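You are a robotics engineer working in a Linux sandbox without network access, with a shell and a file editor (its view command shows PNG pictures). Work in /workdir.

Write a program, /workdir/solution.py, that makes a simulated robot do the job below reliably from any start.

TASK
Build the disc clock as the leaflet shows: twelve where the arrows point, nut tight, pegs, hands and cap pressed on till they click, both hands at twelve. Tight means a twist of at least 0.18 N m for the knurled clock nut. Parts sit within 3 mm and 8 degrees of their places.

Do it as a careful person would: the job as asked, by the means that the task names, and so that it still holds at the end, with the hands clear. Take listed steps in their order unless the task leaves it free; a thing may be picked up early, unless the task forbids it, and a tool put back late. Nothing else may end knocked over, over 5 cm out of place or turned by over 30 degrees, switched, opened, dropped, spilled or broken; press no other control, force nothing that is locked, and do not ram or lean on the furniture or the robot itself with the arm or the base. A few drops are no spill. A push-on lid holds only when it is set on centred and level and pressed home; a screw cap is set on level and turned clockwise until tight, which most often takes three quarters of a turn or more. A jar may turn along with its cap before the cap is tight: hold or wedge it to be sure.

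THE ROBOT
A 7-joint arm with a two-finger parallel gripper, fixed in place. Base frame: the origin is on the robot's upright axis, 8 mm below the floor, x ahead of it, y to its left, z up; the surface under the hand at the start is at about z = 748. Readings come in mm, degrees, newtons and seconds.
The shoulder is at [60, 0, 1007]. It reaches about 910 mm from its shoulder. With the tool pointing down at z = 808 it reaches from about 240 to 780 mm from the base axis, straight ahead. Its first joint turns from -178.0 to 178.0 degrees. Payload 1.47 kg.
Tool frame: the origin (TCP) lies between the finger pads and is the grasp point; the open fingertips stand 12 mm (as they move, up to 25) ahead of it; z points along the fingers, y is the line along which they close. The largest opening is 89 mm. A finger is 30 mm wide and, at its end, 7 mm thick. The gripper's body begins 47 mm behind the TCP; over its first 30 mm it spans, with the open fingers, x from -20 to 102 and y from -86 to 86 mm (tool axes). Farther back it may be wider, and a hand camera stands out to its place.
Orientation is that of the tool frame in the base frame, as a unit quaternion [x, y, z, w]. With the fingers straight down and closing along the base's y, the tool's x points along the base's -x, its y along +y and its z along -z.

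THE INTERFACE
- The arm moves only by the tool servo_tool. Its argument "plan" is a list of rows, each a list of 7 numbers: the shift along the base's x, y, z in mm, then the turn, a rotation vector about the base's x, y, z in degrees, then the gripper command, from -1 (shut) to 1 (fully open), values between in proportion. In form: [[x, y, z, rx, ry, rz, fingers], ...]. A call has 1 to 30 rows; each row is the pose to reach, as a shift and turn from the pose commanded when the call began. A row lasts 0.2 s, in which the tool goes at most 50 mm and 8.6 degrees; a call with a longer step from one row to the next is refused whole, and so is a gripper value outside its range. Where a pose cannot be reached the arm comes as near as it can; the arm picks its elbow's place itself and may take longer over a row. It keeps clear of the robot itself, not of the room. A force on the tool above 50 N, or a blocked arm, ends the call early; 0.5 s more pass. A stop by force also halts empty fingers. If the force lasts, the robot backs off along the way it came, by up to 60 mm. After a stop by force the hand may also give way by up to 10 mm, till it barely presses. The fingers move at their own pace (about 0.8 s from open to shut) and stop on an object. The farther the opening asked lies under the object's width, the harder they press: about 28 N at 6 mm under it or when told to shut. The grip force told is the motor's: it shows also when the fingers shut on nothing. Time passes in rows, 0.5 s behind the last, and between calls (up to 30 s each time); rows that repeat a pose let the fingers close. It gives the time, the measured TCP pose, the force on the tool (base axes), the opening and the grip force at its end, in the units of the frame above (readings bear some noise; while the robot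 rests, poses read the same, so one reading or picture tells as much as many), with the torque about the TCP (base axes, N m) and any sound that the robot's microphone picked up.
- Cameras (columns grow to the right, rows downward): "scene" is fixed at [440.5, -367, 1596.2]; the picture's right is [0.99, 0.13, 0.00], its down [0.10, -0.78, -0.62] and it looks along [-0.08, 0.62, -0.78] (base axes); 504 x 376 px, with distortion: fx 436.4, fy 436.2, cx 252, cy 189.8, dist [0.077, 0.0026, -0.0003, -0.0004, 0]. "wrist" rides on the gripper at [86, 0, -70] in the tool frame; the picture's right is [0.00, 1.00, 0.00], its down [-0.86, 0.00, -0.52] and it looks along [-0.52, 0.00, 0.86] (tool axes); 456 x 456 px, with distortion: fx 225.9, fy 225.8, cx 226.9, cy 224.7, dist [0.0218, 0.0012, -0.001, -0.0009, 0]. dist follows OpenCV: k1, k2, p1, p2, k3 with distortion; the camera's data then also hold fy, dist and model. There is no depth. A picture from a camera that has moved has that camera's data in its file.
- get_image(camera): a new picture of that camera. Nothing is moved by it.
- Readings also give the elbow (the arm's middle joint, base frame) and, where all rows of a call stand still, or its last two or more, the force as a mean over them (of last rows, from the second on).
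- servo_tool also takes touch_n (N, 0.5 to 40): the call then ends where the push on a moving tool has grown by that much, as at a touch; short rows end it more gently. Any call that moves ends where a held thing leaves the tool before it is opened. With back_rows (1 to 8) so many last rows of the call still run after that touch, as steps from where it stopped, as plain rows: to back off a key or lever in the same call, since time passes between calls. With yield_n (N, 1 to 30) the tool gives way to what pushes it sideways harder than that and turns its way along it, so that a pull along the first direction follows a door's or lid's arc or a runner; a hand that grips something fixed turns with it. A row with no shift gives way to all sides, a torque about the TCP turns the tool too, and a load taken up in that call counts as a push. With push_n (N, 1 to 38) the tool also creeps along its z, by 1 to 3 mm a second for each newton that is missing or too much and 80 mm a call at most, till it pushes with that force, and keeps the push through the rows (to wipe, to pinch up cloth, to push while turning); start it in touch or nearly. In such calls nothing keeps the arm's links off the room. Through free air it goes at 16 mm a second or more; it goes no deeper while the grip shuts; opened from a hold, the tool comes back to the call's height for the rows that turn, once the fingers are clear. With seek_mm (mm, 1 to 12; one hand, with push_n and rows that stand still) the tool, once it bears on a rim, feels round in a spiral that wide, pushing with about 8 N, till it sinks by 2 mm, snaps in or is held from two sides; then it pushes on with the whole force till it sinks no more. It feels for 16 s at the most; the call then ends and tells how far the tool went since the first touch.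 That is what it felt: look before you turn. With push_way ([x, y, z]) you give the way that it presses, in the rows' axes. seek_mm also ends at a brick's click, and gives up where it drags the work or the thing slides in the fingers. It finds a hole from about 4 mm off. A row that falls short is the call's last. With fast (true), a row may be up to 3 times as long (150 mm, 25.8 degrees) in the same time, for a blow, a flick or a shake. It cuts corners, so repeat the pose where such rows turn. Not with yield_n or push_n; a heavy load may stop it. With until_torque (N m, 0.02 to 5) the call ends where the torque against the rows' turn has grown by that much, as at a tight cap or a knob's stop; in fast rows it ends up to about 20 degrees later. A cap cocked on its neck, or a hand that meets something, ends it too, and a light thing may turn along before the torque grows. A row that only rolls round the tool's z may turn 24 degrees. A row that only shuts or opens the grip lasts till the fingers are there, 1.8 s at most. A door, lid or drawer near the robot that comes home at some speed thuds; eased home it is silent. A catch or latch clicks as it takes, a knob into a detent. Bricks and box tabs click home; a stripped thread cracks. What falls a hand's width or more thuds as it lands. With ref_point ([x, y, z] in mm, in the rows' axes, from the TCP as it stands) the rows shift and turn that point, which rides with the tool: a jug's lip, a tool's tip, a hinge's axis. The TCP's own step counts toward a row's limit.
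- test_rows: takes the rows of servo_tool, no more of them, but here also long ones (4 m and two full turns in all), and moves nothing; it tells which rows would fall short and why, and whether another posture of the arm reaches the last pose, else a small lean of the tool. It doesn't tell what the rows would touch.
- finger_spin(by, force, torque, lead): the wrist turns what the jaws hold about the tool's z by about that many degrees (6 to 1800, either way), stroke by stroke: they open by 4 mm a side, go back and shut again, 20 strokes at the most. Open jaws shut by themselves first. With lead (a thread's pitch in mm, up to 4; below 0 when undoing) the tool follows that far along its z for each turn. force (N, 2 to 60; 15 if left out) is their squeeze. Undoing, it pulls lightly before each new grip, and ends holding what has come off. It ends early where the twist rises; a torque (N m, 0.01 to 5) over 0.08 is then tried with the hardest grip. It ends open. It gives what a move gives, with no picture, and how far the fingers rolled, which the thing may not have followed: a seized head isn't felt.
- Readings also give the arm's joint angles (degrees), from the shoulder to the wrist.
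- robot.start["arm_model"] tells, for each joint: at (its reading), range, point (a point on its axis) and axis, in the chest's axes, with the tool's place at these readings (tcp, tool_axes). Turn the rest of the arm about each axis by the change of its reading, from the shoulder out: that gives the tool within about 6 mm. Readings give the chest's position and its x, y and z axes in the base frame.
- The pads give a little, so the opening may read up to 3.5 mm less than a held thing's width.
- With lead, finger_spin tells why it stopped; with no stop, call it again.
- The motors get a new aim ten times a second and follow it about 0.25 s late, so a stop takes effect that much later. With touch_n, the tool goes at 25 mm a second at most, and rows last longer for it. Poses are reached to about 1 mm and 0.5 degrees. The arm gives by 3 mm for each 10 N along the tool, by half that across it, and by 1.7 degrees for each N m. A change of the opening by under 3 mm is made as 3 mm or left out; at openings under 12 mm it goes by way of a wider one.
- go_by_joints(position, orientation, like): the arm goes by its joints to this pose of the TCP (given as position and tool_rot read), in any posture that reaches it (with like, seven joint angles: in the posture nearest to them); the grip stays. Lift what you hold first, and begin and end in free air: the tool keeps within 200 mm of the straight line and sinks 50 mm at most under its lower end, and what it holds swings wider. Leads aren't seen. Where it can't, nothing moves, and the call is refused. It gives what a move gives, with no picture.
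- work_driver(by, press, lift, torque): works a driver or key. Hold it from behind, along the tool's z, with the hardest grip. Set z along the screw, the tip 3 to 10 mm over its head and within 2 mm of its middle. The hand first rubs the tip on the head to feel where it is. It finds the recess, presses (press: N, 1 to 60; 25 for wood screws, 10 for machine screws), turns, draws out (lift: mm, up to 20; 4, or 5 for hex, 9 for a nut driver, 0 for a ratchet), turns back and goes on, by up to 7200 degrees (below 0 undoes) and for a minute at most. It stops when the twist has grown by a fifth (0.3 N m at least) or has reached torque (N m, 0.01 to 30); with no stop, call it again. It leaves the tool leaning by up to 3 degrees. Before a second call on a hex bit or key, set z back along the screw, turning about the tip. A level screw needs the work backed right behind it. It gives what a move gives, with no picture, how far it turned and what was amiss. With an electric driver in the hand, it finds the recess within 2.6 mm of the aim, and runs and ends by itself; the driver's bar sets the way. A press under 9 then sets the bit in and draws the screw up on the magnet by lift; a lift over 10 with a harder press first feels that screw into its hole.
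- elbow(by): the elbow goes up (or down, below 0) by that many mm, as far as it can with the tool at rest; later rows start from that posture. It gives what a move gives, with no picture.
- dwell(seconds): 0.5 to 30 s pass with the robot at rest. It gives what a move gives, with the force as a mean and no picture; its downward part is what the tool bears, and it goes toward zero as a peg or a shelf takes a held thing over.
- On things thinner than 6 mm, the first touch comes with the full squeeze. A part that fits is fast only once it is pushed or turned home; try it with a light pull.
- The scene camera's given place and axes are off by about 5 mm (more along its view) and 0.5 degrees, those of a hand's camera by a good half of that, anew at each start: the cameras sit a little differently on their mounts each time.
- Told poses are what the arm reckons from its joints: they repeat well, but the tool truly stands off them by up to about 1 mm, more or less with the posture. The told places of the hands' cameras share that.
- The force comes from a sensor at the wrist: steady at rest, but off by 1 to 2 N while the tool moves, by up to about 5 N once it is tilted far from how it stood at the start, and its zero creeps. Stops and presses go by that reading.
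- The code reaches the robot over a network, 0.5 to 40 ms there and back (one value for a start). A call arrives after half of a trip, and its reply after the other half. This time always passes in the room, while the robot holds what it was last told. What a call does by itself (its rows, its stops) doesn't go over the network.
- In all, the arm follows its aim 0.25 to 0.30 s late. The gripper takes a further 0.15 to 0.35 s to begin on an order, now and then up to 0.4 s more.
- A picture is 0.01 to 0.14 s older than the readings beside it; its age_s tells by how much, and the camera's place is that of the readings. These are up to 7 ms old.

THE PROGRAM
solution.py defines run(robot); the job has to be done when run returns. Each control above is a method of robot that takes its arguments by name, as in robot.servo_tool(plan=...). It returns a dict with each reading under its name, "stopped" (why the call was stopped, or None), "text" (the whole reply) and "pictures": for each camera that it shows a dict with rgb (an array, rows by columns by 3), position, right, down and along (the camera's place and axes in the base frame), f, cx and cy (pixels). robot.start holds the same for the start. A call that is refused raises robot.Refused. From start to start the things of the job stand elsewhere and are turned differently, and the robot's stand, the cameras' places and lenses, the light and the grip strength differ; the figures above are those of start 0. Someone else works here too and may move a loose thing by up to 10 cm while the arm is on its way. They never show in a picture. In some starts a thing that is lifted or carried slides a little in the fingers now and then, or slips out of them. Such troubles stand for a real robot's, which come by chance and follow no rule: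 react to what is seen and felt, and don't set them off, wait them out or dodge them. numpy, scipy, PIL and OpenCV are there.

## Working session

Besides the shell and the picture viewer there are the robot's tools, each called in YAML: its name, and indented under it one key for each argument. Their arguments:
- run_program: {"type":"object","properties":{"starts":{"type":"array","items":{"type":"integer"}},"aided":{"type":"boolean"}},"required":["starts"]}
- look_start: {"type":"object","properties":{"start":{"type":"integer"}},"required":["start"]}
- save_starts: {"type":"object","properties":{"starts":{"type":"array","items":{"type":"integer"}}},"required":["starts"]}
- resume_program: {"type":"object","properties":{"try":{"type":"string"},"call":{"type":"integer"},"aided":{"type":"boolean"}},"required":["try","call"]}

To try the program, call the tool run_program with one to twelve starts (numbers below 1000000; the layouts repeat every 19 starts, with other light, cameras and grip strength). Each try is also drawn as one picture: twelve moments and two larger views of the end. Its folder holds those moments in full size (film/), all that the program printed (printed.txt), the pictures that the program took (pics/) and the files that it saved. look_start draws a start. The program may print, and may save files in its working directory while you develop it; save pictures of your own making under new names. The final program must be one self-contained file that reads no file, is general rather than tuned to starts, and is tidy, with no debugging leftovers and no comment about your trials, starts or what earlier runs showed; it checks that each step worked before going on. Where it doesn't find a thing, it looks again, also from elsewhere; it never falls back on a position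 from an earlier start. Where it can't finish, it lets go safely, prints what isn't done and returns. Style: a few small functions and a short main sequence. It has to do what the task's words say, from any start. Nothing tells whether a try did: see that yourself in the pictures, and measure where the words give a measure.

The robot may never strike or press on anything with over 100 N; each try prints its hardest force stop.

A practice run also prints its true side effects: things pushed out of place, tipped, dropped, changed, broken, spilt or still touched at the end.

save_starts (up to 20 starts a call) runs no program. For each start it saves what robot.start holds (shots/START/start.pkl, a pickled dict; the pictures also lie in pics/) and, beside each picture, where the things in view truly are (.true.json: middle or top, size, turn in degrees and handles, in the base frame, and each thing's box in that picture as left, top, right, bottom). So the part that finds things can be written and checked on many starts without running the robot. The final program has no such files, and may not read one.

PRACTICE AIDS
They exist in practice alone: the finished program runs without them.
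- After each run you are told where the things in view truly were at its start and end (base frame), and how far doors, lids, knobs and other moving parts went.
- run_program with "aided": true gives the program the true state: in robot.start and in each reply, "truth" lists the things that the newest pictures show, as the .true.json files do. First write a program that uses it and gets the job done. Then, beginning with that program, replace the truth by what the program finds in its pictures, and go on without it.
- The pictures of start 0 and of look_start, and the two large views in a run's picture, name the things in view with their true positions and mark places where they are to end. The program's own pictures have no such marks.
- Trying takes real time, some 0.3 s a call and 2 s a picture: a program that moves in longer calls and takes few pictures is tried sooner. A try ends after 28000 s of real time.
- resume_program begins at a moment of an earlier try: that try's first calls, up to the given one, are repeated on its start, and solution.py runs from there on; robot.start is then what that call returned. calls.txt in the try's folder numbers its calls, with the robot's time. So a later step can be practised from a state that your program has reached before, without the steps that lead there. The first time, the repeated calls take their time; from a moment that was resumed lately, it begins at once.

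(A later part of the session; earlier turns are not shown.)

```bash
cd /workdir; ./L 022 170
```

```text
##### runs/022_start1
=== survey [] call 0 cpu 0 real 0
 fit find_face dial [ 3.6 -1.5  1.2]  m0.91
scan 17 
=== mount_face [] call 38 cpu 11 real 50
 fit measure_face dial [ 0.  -0.1 -0.1]  m0.93
face face [ 0.5  0.1 32.4] t0 y90 m1.00 <true[-1.   0.  -0.2] t0>
 fit lower_face face [3.  2.  0.1]  m0.64
 fit lower_face face [ 0.  -0.3 -0.8]  m0.69
 fit measure_face dial [-1.1 -1.1  0.2]  m0.92
face face [253.9  -1.1  37.7] t0 y90 m1.00 <true[ 0.1  0.6 -0.6] t0>
=== mount [('centre disc', 0)] call 71 cpu 12 real 99
examined centre disc [435.1 117.6  17. ] t0 y-75 m0.84 <true[-0.5  1.3 -0.8] t0> im 80
 fit pick centre disc [ 0.1  0.5 -0. ] [-0.   0.   2.5] m0.77
picked sc0.86 o12 lean0 w48.4 at [-1.3  0.  20.5] <true[-0.5  1.3 -0.8] t0>
 fit insert centre disc [ 0.1 -1.6 -0.1]  m0.63
 push (4,) clicks 0 [254.5  -0.3  47.4] <true[-0.5 -0.2 -0.2] t1>
 push (4,) clicks 0 [254.9  -0.2  45.4] <true[-0.8 -0.3 -0.2] t1>
let go centre disc [254.9  -0.2  48.4] t0 y100 m1.00 <true[-0.8 -0.3 -0.2] t0>
 fit measure_face dial [0.3 1.6 0.1]  m0.92
face face [254.2   0.5  37.9] t0 y90 m1.00 <true[ 0.1  1.  -0.7] t0>
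=== mount [('nut', 0)] call 108 cpu 14 real 162
!!! TROUBLE the nut is not where it was call 116
scan 16 
examined nut [498.7 101.4   9.8] t0 y88 m0.87 <true[-0.5  1.2 -0.7] t0> im 138
 fit pick nut [0.1 0.6 0. ] [-0.   0.   0.6] m0.82
picked sc0.49 o8 lean6 w25.2 at [12.1  0.  23.6] <true[-0.5  1.3 -0.7] t0>
 fit insert nut [ 0.  -0.7  0.1]  m0.70
 push (3,) clicks 0 [254.6   0.1  55.9] <true[-0.5  0.4 -0.7] t0>
let go nut [254.6   0.1  59.9] t0 y-110 m1.00 <true[-0.5  0.4 -0.7] t0>
 fit measure_face dial [ 0.6 -0.4 -0. ]  m0.92
face face [254.8   0.1  37.8] t0 y90 m1.00 <true[-0.6  0.4 -0.7] t0>
=== mount [('red peg', 12)] call 174 cpu 25 real 524
examined red peg [425.  -24.7  17.6] t0 y86 m0.98 <true[-0.5  0.8 -0.9] t0> im 180
 fit pick red peg [-0.2  0.3 -0. ] [ 0.  -0.  -0.8] m0.87
picked sc1.16 o12 lean0 w19.9 at [-0.1  0.  20.8] <true[-0.2  0.7 -0.9] t0>
 fit insert hole [-0.2  0.  -0. ]  m0.97
 fit insert red peg [ 0.3  0.4 -0. ]  m0.46
 push (11,) clicks 0 [254.3  83.4  42.5] <true[-0.7  0.6 -1.3] t0>
let go red peg [254.3  83.5  54. ] t0 y71 m1.00 <true[-0.7  0.6 -0.3] t0>
 push (16, 23, 30, 38) clicks 1 [254.6  80.7  80.9] <red p [254.6  84.   47.2] in[ 2.9 -2.4 33.7] tilt 0/1>
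=== mount [('red peg', 3)] call 199 cpu 27 real 574
examined red peg [475.2 -24.4  17.8] t0 y83 m0.93 <true[-0.3  0.9 -1.2] t0> im 207
 fit pick red peg [ 0.1  0.4 -0. ] [-0.   0.   1.9] m0.89
picked sc1.15 o12 lean0 w19.9 at [-0.1  0.  20.3] <true[-0.1  0.8 -1.2] t0>
 fit insert hole [-0.4 -0.7 -0. ]  m0.94
 fit insert red peg [ 0.  0. -0.]  m0.50
 push (11,) clicks 2 [337.8  -1.5  39.8] <true[-0.2  0.6 -1.7] t1>
let go red peg [337.7  -1.6  51.3] t1 y91 m1.00 <true[-0.2  0.6 -1.7] t1>
=== mount [('red peg', 6)] call 220 cpu 29 real 612
examined red peg [525.1 -24.5  17.6] t0 y89 m0.93 <true[ 0.   0.3 -0.9] t0> im 229
 fit pick red peg [-0.4  0.2 -0. ]  m0.93
picked sc1.16 o12 lean0 w19.6 at [-0.1  0.  19.7] <true[ 0.2  1.2 -0.9] t0>
 fit insert hole [-2.8  0.2  0. ]  m0.98
 fit insert red peg [ 0.  -0.4 -0. ]  m0.73
 push (11,) clicks 2 [253.6 -83.3  42.8] <true[-0.8  0.4 -0.6] t0>
let go red peg [253.5 -83.3  54.2] t0 y130 m1.00 <true[-0.8  0.4 -0.6] t0>
 push (16, 23, 30, 38) clicks 3 [253.9 -86.1  81. ] <red p [252.8 -82.9  47.2] in[ 3.5 -0.8 33.8] tilt 0/0>
=== mount [('red peg', 9)] call 249 cpu 31 real 672
examined red peg [664.9   0.8  11.6] t0 y166 m0.94 <true[ 0.1  1.4 -1. ] t0> im 257
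 fit pick red peg [-0.4  0.3  0. ]  m0.92
picked sc1.15 o12 lean0 w19.9 at [-0.6  0.  20.3] <true[-0.4  1.  -1. ] t0>
 fit insert hole [-0.5  1.2 -0. ]  m0.96
 fit insert red peg [ 0.1 -0.5 -0. ]  m0.71
 push (11,) clicks 3 [172.2  -0.6  42.4] <true[-0.7  0.4 -0.3] t0>
let go red peg [172.2  -0.6  53.9] t0 y-130 m1.00 <true[-0.7  0.4 -0.3] t0>
 push (16, 23, 30, 38) clicks 4 [172.7  -1.8  80.7] <red p [171.6  -0.2  47.2] in[ 2.  -0.6 33.5] tilt 0/0>
=== mount [('brown peg', 1)] call 276 cpu 33 real 730
examined brown peg [ 428.  -162.     6.9] t90 y-155 m0.87 <true[-0.1  0.6 -0.8] t90> im 285
 fit pick brown peg [-0.2  0.2 -0. ]  m0.85
picked sc1.06 o12 lean0 w19.6 at [10.7 -2.1 19. ] <true[ 0.   0.6 -0.8] t90>
let go brown peg [673.8 -16.4   6.7] t90 y45 m1.00 <true[ 3.3 -3.9 -0.6] t90>
examined brown peg [676.9 -21.3   7.1] t90 y44 m0.89 <true[ 0.2  0.9 -1. ] t90> im 304
 fit pick brown peg [-0.1  0.4 -0. ]  m0.94
picked sc1.09 o12 lean0 w13.9 at [-10.4   0.   19.2] <true[ 0.2  0.9 -1. ] t90>
let go brown peg [211.3 -44.3  56.8] t0 y35 m1.00 <true[-1.5 -0.5 -0.2] t0>
examined brown peg [210.1 -45.2  57.2] t0 y48 m0.71 <true[-0.3  0.4 -0.5] t0> im 324
 fit pick brown peg [-0.1 -0.1 -0. ]  m0.84
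picked sc1.16 o12 lean0 w13.9 at [ 0.1 -0.  21. ] <true[-0.5  0.4 -0.5] t0>
 fit insert hole [-0.2 -0.1 -0. ]  m0.95
 fit insert brown peg [-0.7 -1.3  0. ]  m0.49
 push (11,) clicks 5 [296.2  71.8  38.8] <true[-0.7  0.5 -0.6] t0>
let go brown peg [296.3  71.8  50.3] t1 y11 m1.00 <true[-0.7  0.5 -0.6] t0>
=== mount [('brown peg', 2)] call 338 cpu 38 real 835
examined brown peg [ 482.9 -188.9    7.2] t90 y-101 m0.80 <true[ 0.3  0.9 -1. ] t90> im 346
 fit pick brown peg [-0. -0. -0.] [-0.   0.  -0.7] m0.88
picked sc1.01 o12 lean0 w13.9 at [-10.8  -0.   18.6] <true[ 0.  1. -1.] t90>
let go brown peg [211.7 -44.1  57.4] t0 y25 m1.00 <true[ 0.2  0.  -0.7] t0>
examined brown peg [212.3 -44.2  56.9] t0 y52 m0.75 <true[-0.4  0.2 -0.3] t0> im 365
 fit pick brown peg [ 0.2 -0.  -0. ]  m0.75
picked sc1.16 o12 lean0 w13.9 at [-0.2 -0.  19.9] <true[-0.1  0.2 -0.3] t0>
 fit insert hole [ 0.1 -1.2 -0. ]  m0.93
 fit insert brown peg [-0.1 -1.2  0. ]  m0.52
 push (11,) clicks 5 [326.8  40.8  44.4] <true[-0.6  0.9 -0.3] t0>
 push (11,) clicks 5 [327.3  39.9  43. ] <true[-0.1  0.6 -0.9] t0>
let go brown peg [327.2  39.9  54.5] t0 y40 m1.00 <true[-1.1  0.7 -0.9] t1>
 push (16, 23, 30, 38) clicks 6 [327.5  37.2  80.7] <brown [327.1  40.5  47.2] in[ 3.7 -0.7 33.5] tilt 1/1>
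=== mount [('brown peg', 11)] call 391 cpu 41 real 957
examined brown peg [650.5 -92.4   7. ] t90 y-76 m0.88 <true[-0.2  1.3 -0.9] t90> im 399
 fit pick brown peg [ 0.5 -0.2 -0. ] [ 0.   0.  -1.2] m0.89
picked sc1.03 o12 lean0 w13.9 at [-10.5   0.   19.7] <true[-0.5  0.3 -0.9] t90>
let go brown peg [211.7 -43.9  56.9] t0 y5 m1.00 <true[ 0.1 -0.2 -0.2] t0>
examined brown peg [211.9 -44.3  57.1] t0 y-88 m0.72 <true[-0.   0.2 -0.4] t0> im 418
 fit pick brown peg [ 0.1 -0.3 -0. ]  m0.77
picked sc1.16 o12 lean0 w13.9 at [ 1.2  0.  20. ] <true[-0.4  0.4 -0.4] t1>
 fit insert hole [ 2.5  0.8 -0. ]  m0.97
 fit insert brown peg [ 0.4 -0.7 -0. ]  m0.50
 push (11,) clicks 6 [214.9  72.3  42.2] <true[-0.8  0.1 -1. ] t1>
let go brown peg [214.8  72.4  53.7] t0 y-70 m1.00 <true[-0.8  0.1 -0. ] t1>
 push (16, 23, 30, 38) clicks 7 [215.1  71.3  80.4] <brown [214.   72.5  47.2] in[ 1.6 -0.4 33.2] tilt 1/0>
=== mount [('brown peg', 4)] call 437 cpu 44 real 1047
examined brown peg [ 674.9 -148.1    7. ] t90 y-118 m0.88 <true[ 0.4  0.9 -0.8] t90> im 447
 fit pick brown peg [ 0.2 -0.  -0. ]  m0.91
picked sc1.01 o12 lean0 w13.9 at [-10.5   0.   18. ] <true[ 0.7  0.8 -0.8] t90>
let go brown peg [211.3 -44.2  57.6] t0 y25 m1.00 <true[ 0.5  0.1 -0.9] t0>
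examined brown peg [211.8 -44.5  57.3] t0 y-96 m0.73 <true[ 0.1  0.4 -0.6] t0> im 467
 fit pick brown peg [ 0.  -0.3 -0. ]  m0.61
picked sc1.16 o12 lean0 w13.9 at [ 0.2 -0.  20.4] <true[-0.9  0.6 -0.6] t0>
 fit insert hole [-0.7 -2.   0. ]  m0.92
 fit insert brown peg [-0.1 -1.2  0. ]  m0.39
 push (11,) clicks 7 [326.  -43.2  45.2] <true[-0.3  0.4 -1. ] t0>
 push (11,) clicks 7 [326.  -43.3  43.6] <true[-0.2  0.5 -1.4] t1>
let go brown peg [326.  -43.4  55.1] t0 y-110 m1.00 <true[-0.2  0.5 -1.4] t1>
 push (16, 23, 30, 38) clicks 8 [325.9 -46.6  80.9] <brown [325.7 -42.8  47.2] in[ 4.3 -0.5 33.6] tilt 0/1>
=== mount [('brown peg', 10)] call 492 cpu 47 real 1167
examined brown peg [425.1 -74.5  17.8] t0 y68 m0.76 <true[-0.2  0.3 -1.1] t0> im 501
 fit pick brown peg [ 0.2  0.4 -0. ]  m0.49
picked sc1.16 o12 lean0 w13.9 at [ 0.  -0.  20.6] <true[ 0.   1.2 -1.1] t0>
 fit insert hole [ 1.9  2.4 -0. ]  m0.94
 fit insert brown peg [ 0.1 -0.4  0. ]  m0.47
 push (11,) clicks 8 [184.4  42.5  43.3] <true[-1.   0.2 -1.2] t1>
let go brown peg [184.4  42.6  54.8] t0 y100 m1.00 <true[-0.7  2.2 -0.2] t11>
 push (16, 23, 30, 38) clicks 9 [184.9  36.5  80.7] <brown [183.5  42.7  47.2] in[ 6.8 -0.  33.4] tilt 1/1>
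=== mount [('brown peg', 5)] call 524 cpu 49 real 1244
examined brown peg [475.  -74.2  17.7] t0 y59 m0.69 <true[ 0.2  0.4 -1. ] t0> im 533
 fit pick brown peg [ 0.  -0.1 -0. ] [ 0.   0.  -0.6] m0.57
picked sc1.16 o12 lean0 w13.9 at [-0.3  0.  20.3] <true[ 0.1  0.4 -1. ] t0>
 fit insert hole [-1.1 -1.3  0. ]  m0.92
 fit insert brown peg [-0.2 -2.3  0. ]  m0.29
 push (11,) clicks 10 [295.8 -72.5  39.6] <true[-0.5  1.  -1.4] t1>
let go brown peg [295.8 -72.6  51.1] t0 y90 m1.00 <true[-0.5  1.  -0.4] t1>
=== mount [('brown peg', 7)] call 547 cpu 51 real 1295
examined brown peg [525.3 -74.4  17.8] t0 y-141 m0.85 <true[-0.7  1.  -1.1] t0> im 556
 fit pick brown peg [-0.6 -0.  -0. ]  m0.84
picked sc1.16 o12 lean0 w13.9 at [ 0.   0.  20.7] <true[ 0.   1.  -1.1] t0>
 fit insert hole [-1.5  0.7 -0. ]  m0.94
 fit insert brown peg [ 0.1 -1.1  0. ]  m0.32
 push (11,) clicks 10 [212.4 -71.7  45.4] <true[-0.5  0.5 -1.2] t0>
 push (11,) clicks 10 [212.4 -70.7  42.6] <true[-0.6 -0.4 -0.4] t3>
let go brown peg [212.4 -70.8  54.1] t0 y-100 m1.00 <true[-0.3  1.6 -0.4] t14>
 push (16, 23, 30, 38) clicks 10 [209.9 -61.   82.6] <brown [210.1 -59.9  51.2] in[ 1.4  0.3 31.4] tilt 90/1>
!!! TROUBLE the brown peg did not click call 584
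examined brown peg [210.3 -58.3  52.4] t90 y97 m0.69 <true[-0.5  0.8 -1.3] t90> im 592
 fit pick brown peg [ 0.  -0.2 -0. ] [ 0.  -0.   1.3] m0.70
picked sc1.09 o12 lean0 w13.7 at [-9.7  0.  19.4] <true[-0.7  0.8 -0.3] t90>
let go brown peg [202.  -30.5  59.7] t0 y30 m1.00 <true[-0.7 -0.2 -3. ] t0>
examined brown peg [201.4 -31.4  57.3] t0 y-80 m0.83 <true[-0.1  0.6 -0.6] t0> im 611
 fit pick brown peg [-0.2  0.  -0. ]  m0.79
picked sc1.16 o12 lean0 w13.9 at [ 0.3 -0.  20.4] <true[-0.4  0.6 -0.6] t0>
 fit insert hole [-1.9  0.2 -0. ]  m0.95
 fit insert brown peg [ 0.1 -1.1  0. ]  m0.40
 push (11,) clicks 10 [212.1 -71.7  44.8] <true[-0.2  0.4 -0.6] t1>
 push (11,) clicks 10 [212.  -71.8  42.4] <true[-0.2  0.6 -0.2] t1>
let go brown peg [212.  -71.8  53.9] t0 y-80 m1.00 <true[ 0.6 -1.5  0.8] t14>
 push (16, 23, 30, 38) clicks 11 [211.5 -70.7  80.7] <brown [211.8 -71.2  47.2] in[-0.1  0.3 33.5] tilt 1/1>
=== mount [('brown peg', 8)] call 636 cpu 55 real 1546
examined brown peg [ 525.1 -124.5   17.7] t0 y80 m0.86 <true[-0.2  0.7 -1.1] t0> im 645
 fit pick brown peg [ 0.   0.2 -0. ]  m0.90
picked sc1.16 o12 lean0 w13.9 at [-0.5  0.  19.8] <true[ 0.   0.5 -1.1] t0>
 fit insert hole [-1.5  0.9 -0. ]  m0.95
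 fit insert brown peg [ 0.  -0.1 -0. ]  m0.34
 push (11,) clicks 12 [182.2 -40.8  40.4] <true[-0.1  0.1 -1.3] t4>
let go brown peg [182.2 -40.7  51.9] t0 y131 m1.00 <true[-0.1  0.1 -1.3] t4>
=== mount [('hour hand', 0)] call 659 cpu 57 real 1601
 fit measure_spindle nut [ 0.5 -0.6  0.3]  m0.69
examined hour hand [526.2  59.9  18. ] t0 y90 m0.84 <true[-0.4  0.5 -0.8] t0> im 675
 fit pick hour hand [-0.1 -0.4  0. ]  m0.92
picked sc0.85 o8 lean0 w16.1 at [-0.   0.  22.5] <true[-0.4  0.5 -0.8] t0>
 fit insert hour hand [-0.  0. -0.]  m0.61
 push (10,) clicks 13 [255.    0.4  61.9] <true[-0.6  0.1 -1.3] t0>
let go hour hand [255.    0.4  65.4] t0 y90 m1.00 <true[-0.6  0.1 -1.3] t0>
=== mount [('minute hand', 0)] call 690 cpu 58 real 1653
 fit measure_spindle nut [ 0.3 -0.   0.4]  m0.54
examined minute hand [572.   59.5  17.6] t0 y90 m0.85 <-> im 705
 fit pick minute hand [-0.2 -0.7  0. ]  m0.91
picked sc1.00 o12 lean0 w16.1 at [-0.2 -0.  22.2] <->
!!! TROUBLE the minute hand slipped out call 713
 fit measure_spindle nut [-0.1  0.2  0.2]  m0.52
scan 2 
examined minute hand [425.4 127.9  20.2] t13 y-13 m0.60 <-> im 740
!!! TROUBLE the minute hand cannot be taken where it lies call 740
 fit measure_spindle nut [ 0.  -0.  -0.5]  m0.54
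examined minute hand [425.4 127.9  20.1] t12 y-13 m0.61 <-> im 754
!!! TROUBLE the minute hand cannot be taken where it lies call 754
 fit measure_spindle nut [ 0.1 -0.1 -0.2]  m0.55
examined minute hand [425.6 127.8  20.5] t13 y-13 m0.59 <-> im 768
!!! TROUBLE the minute hand cannot be taken where it lies call 768
 fit measure_spindle nut [-0.1 -0.1  0.2]  m0.56
examined minute hand [425.5 127.8  20.1] t14 y-13 m0.63 <-> im 782
!!! TROUBLE the minute hand cannot be taken where it lies call 782
 fit measure_spindle nut [0.  0.1 0.2]  m0.52
examined minute hand [425.7 127.8  20.1] t13 y-13 m0.60 <-> im 797
!!! TROUBLE the minute hand cannot be taken where it lies call 797
END call 797 cpu 68 real 1772
Not done: the minute hand cannot be taken where it lies
##### runs/022_start5
=== survey [] call 0 cpu 0 real 0
 fit find_face dial [1.8 3.4 0.8]  m0.93
scan 17 
=== mount_face [] call 40 cpu 12 real 55
!!! TROUBLE there is no free way call 40
!!! TROUBLE there is no free way call 40
END call 40 cpu 12 real 55
Not done: there is no free way
```

```bash
cd /workdir && wc -l src/*.py && cat src/10_geometry.py src/20_kit.py
```

```text
  100 src/10_geometry.py
   61 src/20_kit.py
  192 src/30_vision.py
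   77 src/35_finding.py
  113 src/40_arm.py
  187 src/50_bench.py
  157 src/60_grasp.py
  231 src/70_steps.py
 1118 total
"""Builds the disc clock: face, centre disc, nut, red pegs, brown pegs, hour hand, minute hand, cap.

Lengths are in mm and angles in degrees. A pose is a 4 x 4 matrix. A part's frame has its origin at
the foot of its axis, z up that axis and, for the face and the hands, x toward twelve.
"""
from dataclasses import dataclass
from functools import lru_cache
from itertools import chain, combinations, product

import cv2
import numpy as np
from numpy.linalg import inv, norm
from scipy import ndimage
from scipy.spatial.transform import Rotation

UP = np.array([0.0, 0.0, 1.0])


class Trouble(Exception):
    """A step did not work out."""


# ---------------------------------------------------------------- geometry

def pose(at=(0, 0, 0), turn=(0, 0, 0)):
    result = np.eye(4)
    result[:3, :3] = cv2.Rodrigues(np.radians(np.array(turn, float)))[0]
    result[:3, 3] = at
    return result


def shifted(x=0, y=0, z=0):
    return pose((x, y, z))


def turned(x=0, y=0, z=0):
    return pose(turn=(x, y, z))


def placed(frame, at):
    """The frame's orientation at another position."""
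    result = frame.copy()
    result[:3, 3] = at
    return result


def spun(frame, *turn):
    """The frame turned where it stands, by a rotation vector in base axes."""
    return placed(turned(*turn) @ frame, frame[:3, 3])


def apply(frame, points):
    return np.asarray(points, float) @ frame[:3, :3].T + frame[:3, 3]


def step_between(start, end):
    """Shift and rotation vector, in base axes, that lead from one pose to another."""
    turn = Rotation.from_matrix(end[:3, :3] @ start[:3, :3].T).as_rotvec(degrees=True)
    return np.r_[end[:3, 3] - start[:3, 3], turn]


def bearing(vector):
    return np.degrees(np.arctan2(vector[1], vector[0]))


def apart(first, second):
    """The level distance between points."""
    return norm(first[..., :2] - second[..., :2], axis=-1)


def tilt_of(frame):
    return np.degrees(np.arccos(np.clip(frame[2, 2], -1, 1)))


def wrapped(angle):
    return (angle + 180) % 360 - 180


def lattice(xs, ys, zs):
    return np.stack(np.meshgrid(xs, ys, zs), -1).reshape(-1, 3).astype(float)


def circle(radius, z, count=24):
    angles = np.linspace(0, 2 * np.pi, count, endpoint=False)
    return np.c_[radius * np.cos(angles), radius * np.sin(angles), np.full(count, z)]


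def lathe(*rings):
    return np.vstack([circle(radius, z) for radius, z in rings])


def block(length, width, height):
    return lattice([-length / 2, length / 2], [-width / 2, width / 2], [0, height])


def blade(stations, heights):
    """A shape that is mirrored about y = 0, from (x, half width) pairs."""
    return np.vstack([lattice(x, [-half, half], heights) for x, half in stations])


# ---------------------------------------------------------------- the kit

@dataclass(eq=False)
class Shape:
    name: str
    colour: str
    pieces: list            # convex pieces, each given by its corners
    radius: float = 0       # of the round side that the fingers hold
    band: tuple = (0, 0)    # from where to where that side reaches along the axis
    length: float = 0       # of a hand, from its axis to its point

    def __post_init__(self):
        self.corners = np.vstack(self.pieces)
        self.height = self.corners[:, 2].max()
        self.middle = np.mean(self.band) * UP
        self.points = np.vstack(np.linspace(self.corners, self.middle, 6, endpoint=False))


@dataclass(eq=False)
class Part:
    shape: Shape
    pose: np.ndarray
    match: float = 1        # how well it agrees with the pictures

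    @property
    def middle(self):
        return apply(self.pose, self.shape.middle)

    @property
    def lowest(self):
        """The point under the middle that is level with the lowest corner."""
        return np.r_[self.middle[:2], apply(self.pose, self.shape.corners)[:, 2].min()]


STEM, HUB = lathe((3.5, 0), (4, 0.7), (4, 6)), lathe((7.9, 0), (7.9, 5.8), (6.9, 7))
RED_PEG = Shape("red peg", "red", [STEM, lathe((10, 6), (10, 16.5), (8.6, 18))], 10, (6, 17))
BROWN_PEG = Shape("brown peg", "brown", [STEM, lathe((7, 6), (7, 16.5), (5.6, 18))], 7, (6, 17))
DISC = Shape("centre disc", "brown", [lathe((25.2, 0), (25.2, 5), (24.2, 6))], 25, (0, 6))
NUT = Shape("nut", "brass", [lathe((12.6, 0), (12.6, 7.5), (12, 8))], 13, (0, 8))
CAP = Shape("cap", "brass", [lathe((6.4, 0), (6.4, 7.3), (5.6, 9.1), (3.9, 10))], 6.5, (0, 8))
HOUR_HAND = Shape("hour hand", "blue", [HUB, blade([(0, 6.3), (39, 4.1), (48, 0)], [1, 3.3])], 8, (0, 7), 48)
MINUTE_HAND = Shape("minute hand", "green", [HUB, blade([(0, 4.9), (62, 3.3), (70, 0)], [0.6, 3.4])], 8, (0, 7), 70)
SMALL_PARTS = {DISC: 1, NUT: 1, RED_PEG: 4, BROWN_PEG: 8, HOUR_HAND: 1, MINUTE_HAND: 1, CAP: 1}

FACE = Shape("face", "wood", [np.vstack([circle(100, 0, 90), circle(100, 15, 90)])], 100, (0, 15))
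DIAL = Shape("dial", "dark", [circle(4.7, 0) + hole for hole in circle(83, FACE.height, 12)])
HOLE = Shape("hole", "dark", [circle(4.7, 0)])
RAILS = Shape("face's rest", "wood", [block(124, 108, 25)])
JIG = Shape("jig", "wood", [block(150, 150, 30)])
MOVEMENT = Shape("movement", "dark", [block(55, 55, 38), lathe((4, 38), (4, 60)), lathe((2, 60), (2, 81))])
ARROWS = Shape("arrows", "light", [blade(outline, 38) + [0, side, 0] for side in (-17.2, 17.2) for outline in
                                   ([(-16.5, 2.8), (9, 2.8)], [(6.5, 7.8), (22.5, 0)])])
PEG_BOARD = Shape("peg board", "wood", [block(146, 196, 12)])
TRAY = Shape("tray", "wood", [block(115, 195, 6)])
POSTS = Shape("tray's posts", "wood", [block(6, 8, 14) + place for place in lattice([-4, -30.5], [-26, -72], 0)]
              + [circle(radius, 14) + [x, y, 0] for x, y, radius in ((27, 65, 14), (-36, 65, 9), (-36, 18, 5.8))])
KEEP_OUT = Shape("room left to the leaflet and to the things beside the kit", "light",
                 [block(300, 1400, height) + [150 + behind, 0, 0] for behind, height in ((155, 70), (180, 140), (205, 300))]
                 + [block(600, 300, height) - [0, 150 + beside, 0] for beside, height in ((485, 55), (545, 200))])
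```

```bash
cd /workdir && cat src/30_vision.py src/35_finding.py
```

```text
# ---------------------------------------------------------------- seeing

@dataclass
class Camera:
    mount: np.ndarray       # the true camera frame within the told one
    wood: np.ndarray        # the chroma that the kit's wood has in this light


class View:
    """A wrist picture, with where it was taken from."""

    def __init__(self, camera, picture, fingers=()):
        self.camera, self.lens = camera, picture
        self.rgb = cv2.GaussianBlur(picture["rgb"].astype(np.float32), (0, 0), 0.7)
        self.told = pose(picture["position"])
        self.told[:3, :3] = np.transpose([picture["right"], picture["down"], picture["along"]])
        self.chroma = -np.diff(np.log(self.rgb + 4))
        self.maps = {}
        self.open = np.pad(np.ones(np.subtract(self.rgb.shape[:2], 6), np.float32), 3)
        for finger in fingers:
            outline = cv2.convexHull(self.pixels(finger).astype(np.int32))
            cv2.fillConvexPoly(self.open, outline, 0)

    @property
    def frame(self):
        return self.told @ self.camera.mount

    def pixels(self, points):
        lens, local = self.lens, apply(inv(self.frame), points)
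        x, y = np.moveaxis(local[..., :2] / np.maximum(local[..., 2:], 10), -1, 0)
        k1, k2, p1, p2, k3 = lens["dist"]
        r = np.minimum(x * x + y * y, 4)
        gain = 1 + r * (k1 + r * (k2 + r * k3))
        return np.stack([lens["f"] * (x * gain + 2 * p1 * x * y + p2 * (r + 2 * x * x)) + lens["cx"],
                         lens["fy"] * (y * gain + 2 * p2 * x * y + p1 * (r + 2 * y * y)) + lens["cy"]], -1)

    def likeness(self, colour):
        """A map from -1 to 1 that is positive where the picture has that colour."""
        if colour not in self.maps:
            self.maps[colour] = np.clip(self.measure(colour), -1, 1).astype(np.float32)
        return self.maps[colour]

    def measure(self, colour):
        if colour in ("dark", "light"):
            kind = cv2.MORPH_BLACKHAT if colour == "dark" else cv2.MORPH_TOPHAT
            return cv2.morphologyEx(np.log(self.rgb[..., 1] + 4), kind, np.ones((23, 23))) / 0.2 - 2
        red, yellow = np.moveaxis(self.chroma - self.camera.wood, -1, 0)
        ruddy = red - 0.6 * yellow      # zero for wood and for grey things, lit or shaded
        if colour == "brown":
            other = ndimage.binary_opening((ruddy > 0.42) | (yellow < -0.5), iterations=2)
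            return np.where(ndimage.binary_dilation(other, iterations=4), -1, (ruddy - 0.085) / 0.07)
        return {"red": (ruddy - 0.38) / 0.2,
                "green": np.minimum(-ruddy - 0.2, -red - 0.25) / 0.15,
                "blue": (-yellow - 0.48) / 0.12,
                "brass": (yellow - 0.3) / 0.15,
                "wood": np.minimum(yellow + 0.15, 0.2 - abs(ruddy)) / 0.1}[colour]

    def shows(self, colour, points):
        """The likeness at these points in space; 0 where they are out of sight."""
        return sample(self.likeness(colour) * self.open, self.pixels(points))


def sample(image, pixels):
    grid = pixels.astype(np.float32)
    if grid.ndim == 2:
        return cv2.remap(image, grid[None], None, cv2.INTER_LINEAR)[0]
    return cv2.remap(image, grid, None, cv2.INTER_LINEAR)


def level_grid(centre, half, pitch):
    steps = np.arange(-half, half + pitch / 2, pitch)
    return lattice(steps, steps, 0).reshape(len(steps), -1, 3) + centre


def outline(shape, where, view):
    """Points in space on the shape's silhouette, and its outward normals in the picture."""
    hulls = []
    for piece in shape.pieces:
        corners = apply(where, piece)
        pixels = view.pixels(corners)
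        order = cv2.convexHull(pixels.astype(np.float32), returnPoints=False)[:, 0]
        order = np.r_[order, order[0]]
        edges = np.diff(pixels[order], axis=0)
        lengths = norm(edges, axis=1) + 1e-9
        normals = edges[:, ::-1] * [1, -1] / lengths[:, None]
        run = np.r_[0, np.cumsum(lengths)]
        marks = np.arange(0, run[-1], max(2, run[-1] / 150))
        points = np.transpose([np.interp(marks, run, axis) for axis in corners[order].T])
        hulls.append((points, normals[np.searchsorted(run, marks, "right") - 1],
                      normals, (normals * pixels[order[:-1]]).sum(1)))
    points, normals = (np.vstack([hull[k] for hull in hulls]) for k in (0, 1))
    just_outside = view.pixels(points) + normals
    keep = sample(view.open, just_outside) > 0.99
    for _, _, sides, offsets in hulls:
        keep &= (just_outside @ sides.T - offsets).max(1) > 0
    return points[keep], normals[keep]


def edge_offsets(view, colour, pixels, normals, reach):
    """How far along each normal the colour ends, in pixels, and how clearly it does."""
    steps = np.arange(-reach - 2, reach + 2.1, 0.5)
    profile = sample(view.likeness(colour), pixels[:, None] + steps[:, None] * normals[:, None])
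    total = np.cumsum(profile, 1)
    clarity = np.clip(np.minimum(total.max(1), total.max(1) - total[:, -1]) / 2, 0, 1)
    rough = steps[total.argmax(1)] + 0.25
    across = rough[:, None] + np.arange(-2.25, 2.3, 0.5)
    colours = sample(view.rgb, pixels[:, None] + across[..., None] * normals[:, None])
    contrast = colours[:, :1] - colours[:, -1:]
    cover = ((colours - colours[:, -1:]) * contrast).sum(2) / ((contrast ** 2).sum(2) + 1e-6)
    return rough + np.clip(np.clip(cover, 0, 1).sum(1) / 2 - 2.5, -1, 1), clarity


def edge_equations(shape, where, view, reach, visible):
    """Silhouette points, how fast each crosses its edge as it moves, its offset and its clarity."""
    points, normals = outline(shape, where, view)
    if visible:
        keep = visible(points, view.frame[:3, 3])
        points, normals = points[keep], normals[keep]
    if not len(points):
        return points, points, np.zeros(0), np.zeros(0)
    pixels = view.pixels(points[:, None] + np.vstack([np.zeros(3), 0.1 * np.eye(3)]))
    slopes = ((pixels[:, 1:] - pixels[:, :1]) * normals[:, None]).sum(2) / 0.1
    return (points, slopes) + edge_offsets(view, shape.colour, pixels[:, 0], normals, reach)


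def motion_rows(frame, points, slopes):
    """How the edges move with a small shift and turn along the frame's axes."""
    slopes = slopes @ frame[:3, :3]
    return np.c_[slopes, np.radians(np.cross(apply(inv(frame), points), slopes))]


def fit(shape, where, views, loose, reaches=(6, 4, 3, 2, 2), axes=np.eye(4), visible=None, calibrate=False):
    """Moves a shape till its silhouette lies on the pictures' edges; gives the pose and the share that does.

    loose tells how far the first guess may be off along and about the axes. With calibrate, the camera's
    seat on its mount is solved for as well.
    """
    stiffness = 1 / np.maximum(np.r_[loose, np.multiply(calibrate, [4, 4, 4, 0.5, 0.5, 0.5])], 1e-4) ** 2
    moved, match = np.zeros(12), 0
    for reach in reaches:
        pivot = placed(axes, apply(where, shape.middle))
        found = [edge_equations(shape, where, view, reach, visible) for view in views]
        rows = np.vstack([np.c_[motion_rows(pivot, *edges[:2]), -motion_rows(view.frame, *edges[:2])]
                          for view, edges in zip(views, found)])
        offsets, clarity = (np.concatenate([edges[k] for edges in found]) for k in (2, 3))
        if len(offsets) < 8:
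            return where, 0
        change = np.zeros(12)
        for scale in (reach, reach / 2, reach / 4):
            weighted = rows.T * clarity / (1 + ((offsets - rows @ change) / scale) ** 2)
            change = np.linalg.solve(weighted @ rows + np.diag(stiffness), weighted @ offsets - stiffness * moved)
        moved += change
        where = pivot @ pose(change[:3], change[3:6]) @ inv(pivot) @ where
        if calibrate:
            views[0].camera.mount = views[0].camera.mount @ pose(change[6:9], change[9:])
        match = np.mean(clarity * np.exp(-(offsets - rows @ change) ** 2))
    return where, match


def patches(mask, grid):
    """The connected patches of a mask over a level grid, each as its points."""
    labels, _ = ndimage.label(mask)
    return [grid[window][labels[window] == k + 1] for k, window in enumerate(ndimage.find_objects(labels))]


def wooden_things(views, centre):
    """Middle, sides (the shorter first) and the shorter side's bearing of every large wooden patch."""
    grid = level_grid(centre, 800, 2)
    for view in views:
        wood = ndimage.binary_opening(view.shows("wood", grid) > 0, iterations=2)
        for patch in patches(wood, grid):
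            middle, sides, angle = cv2.minAreaRect(patch[:, :2].astype(np.float32))
            if min(sides) > 80:
                yield np.r_[middle, centre[2]], np.sort(sides), angle + 90 * (sides[0] > sides[1]), view


def best_fit(shape, guesses, views, loose, reaches):
    fits = [fit(shape, guess, views, loose, reaches) for guess in guesses]
    return max(fits, key=lambda result: result[1], default=(None, 0))


def toward_twelve(face, views):
    """Turns the face's frame so that x points at the widest of its four numerals."""
    def ink(frame, patch):
        return np.mean([np.maximum(view.shows("dark", apply(frame, patch)), 0) for view in views])

    frames = [face @ turned(z=angle) for angle in range(0, 360, 30)]
    numeral = lattice(range(46, 66), range(-10, 11), FACE.height)
    first = max(range(3), key=lambda k: sum(ink(frame, numeral) for frame in frames[k::3]))
    return max(frames[first::3], key=lambda frame: ink(frame, lattice(range(42, 70), range(-15, 16), FACE.height)))


class Relief:
    """How high things stand over each square millimetre of the table."""

    def __init__(self, things, centre):
        self.origin, self.table = centre[:2] - 1000, centre[2]
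        self.heights = np.full((2000, 2000), self.table, np.float32)
        pieces = [apply(thing.pose, piece) for thing in things for piece in thing.shape.pieces]
        for piece in sorted(pieces, key=lambda corners: corners[:, 2].max()):
            hull = cv2.convexHull(np.rint(piece[:, :2] - self.origin).astype(np.int32))
            cv2.fillConvexPoly(self.heights, hull, piece[:, 2].max())

    def under(self, points):
        cells = np.clip(np.rint(points[..., :2] - self.origin).astype(int), 0, len(self.heights) - 1)
        return self.heights[cells[..., 1], cells[..., 0]]

    def gap(self, points):
        return (points[..., 2] - self.under(points)).min()

    def in_sight(self, points, eye):
        rays = (eye - points) / (eye - points)[..., 2:]
        return np.all([points[..., 2] + rise > self.under(points + rise * rays) for rise in (3, 6, 10, 20, 35)], 0)


def attitudes(shape, heading):
    """The ways in which a part may have come to rest, upright first."""
    if shape.length:
        return [turned(z=heading) @ turned(x=roll) for roll in (0, 45, -45)]
    tilts = [35] if shape in (DISC, NUT) else [60, 120]
    tipped = [turned(z=yaw + tilt / 2) @ turned(y=tilt) for tilt in tilts for yaw in range(0, 360, 60)]
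    return [turned()] + tipped + [turned(y=180)] * (len(tilts) > 1)


def plausibility(shape, where, relief):
    """Favours a pose that rests on something, and that stands or lies square."""
    points, tilt = apply(where, shape.points), tilt_of(where)
    supports = np.unique(relief.under(points))
    if tilt < 15:
        supports = np.r_[supports, supports[supports > relief.table + 10] - shape.band[0]]
    return 0.04 * (abs(wrapped(4 * tilt)) < 0.1) + 0.04 * (tilt < 0.1) - 0.03 * abs(points[:, 2].min() - supports).min()


def recognise(shape, middle, heading, views, relief):
    """The part that lies about there, in the pose that matches the pictures best."""
    def refined(attitude, middle, loose, reaches=(4, 3, 2, 2)):
        where, match = fit(shape, placed(attitude, middle) @ pose(-shape.middle), views, loose, reaches, visible=relief.in_sight)
        return Part(shape, where, match + plausibility(shape, where, relief))

    fits = [refined(attitude, middle, [9, 9, 6, 15, 15, 15], (12, 8, 5, 3, 2)) for attitude in attitudes(shape, heading)]
    for part in fits[:1] + sorted(fits[1:], key=lambda part: -part.match)[:4]:
        hinge = np.cross(UP, part.pose[:3, 2]) + 1e-9
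        square = turned(*hinge / norm(hinge) * -wrapped(4 * tilt_of(part.pose)) / 4) @ part.pose
        fits += [refined(square, part.middle, [4, 4, 4, 0, 0, 20]), refined(part.pose, part.middle, [4, 4, 4, 20, 20, 20])]
    return max(fits, key=lambda part: part.match)


def find_parts(views, relief, centre, half, built=()):
    """The loose parts that the pictures show round a place."""
    grid = level_grid(centre, half + 40, 1)
    grid[..., 2] = relief.under(grid) + 8
    wanted = (abs(grid - centre)[..., :2].max(2) < half) & (grid[..., 2] < relief.table + 58)
    for part in built:
        wanted &= apart(grid, part.middle) > part.shape.radius + 4
    sights = [(view, view.pixels(grid), relief.in_sight(grid, eye) * (100 / norm(grid - eye, axis=2)) ** 6)
              for view in views for eye in [view.frame[:3, 3]]]
    for colour in dict.fromkeys(shape.colour for shape in SMALL_PARTS):
        votes = sum(sample(view.likeness(colour) * view.open, pixels) * weight for view, pixels, weight in sights)
        room = ndimage.distance_transform_edt(ndimage.binary_fill_holes(votes > 0))
        while (room * wanted).max() > 3.5:
            cell = np.unravel_index((room * wanted).argmax(), room.shape)
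            spot, distance = grid[cell], apart(grid, grid[cell])
            shape = min((shape for shape in SMALL_PARTS if shape.colour == colour), key=lambda shape: abs(0.9 * shape.radius - room[cell]))
            if room[cell] >= room[distance < 3].max():
                heading = bearing(grid[(room > 0) & (distance < 40)].mean(0) - spot)
                yield recognise(shape, spot, heading, views, relief)
            room[distance < shape.radius + shape.length + 5] = 0
```

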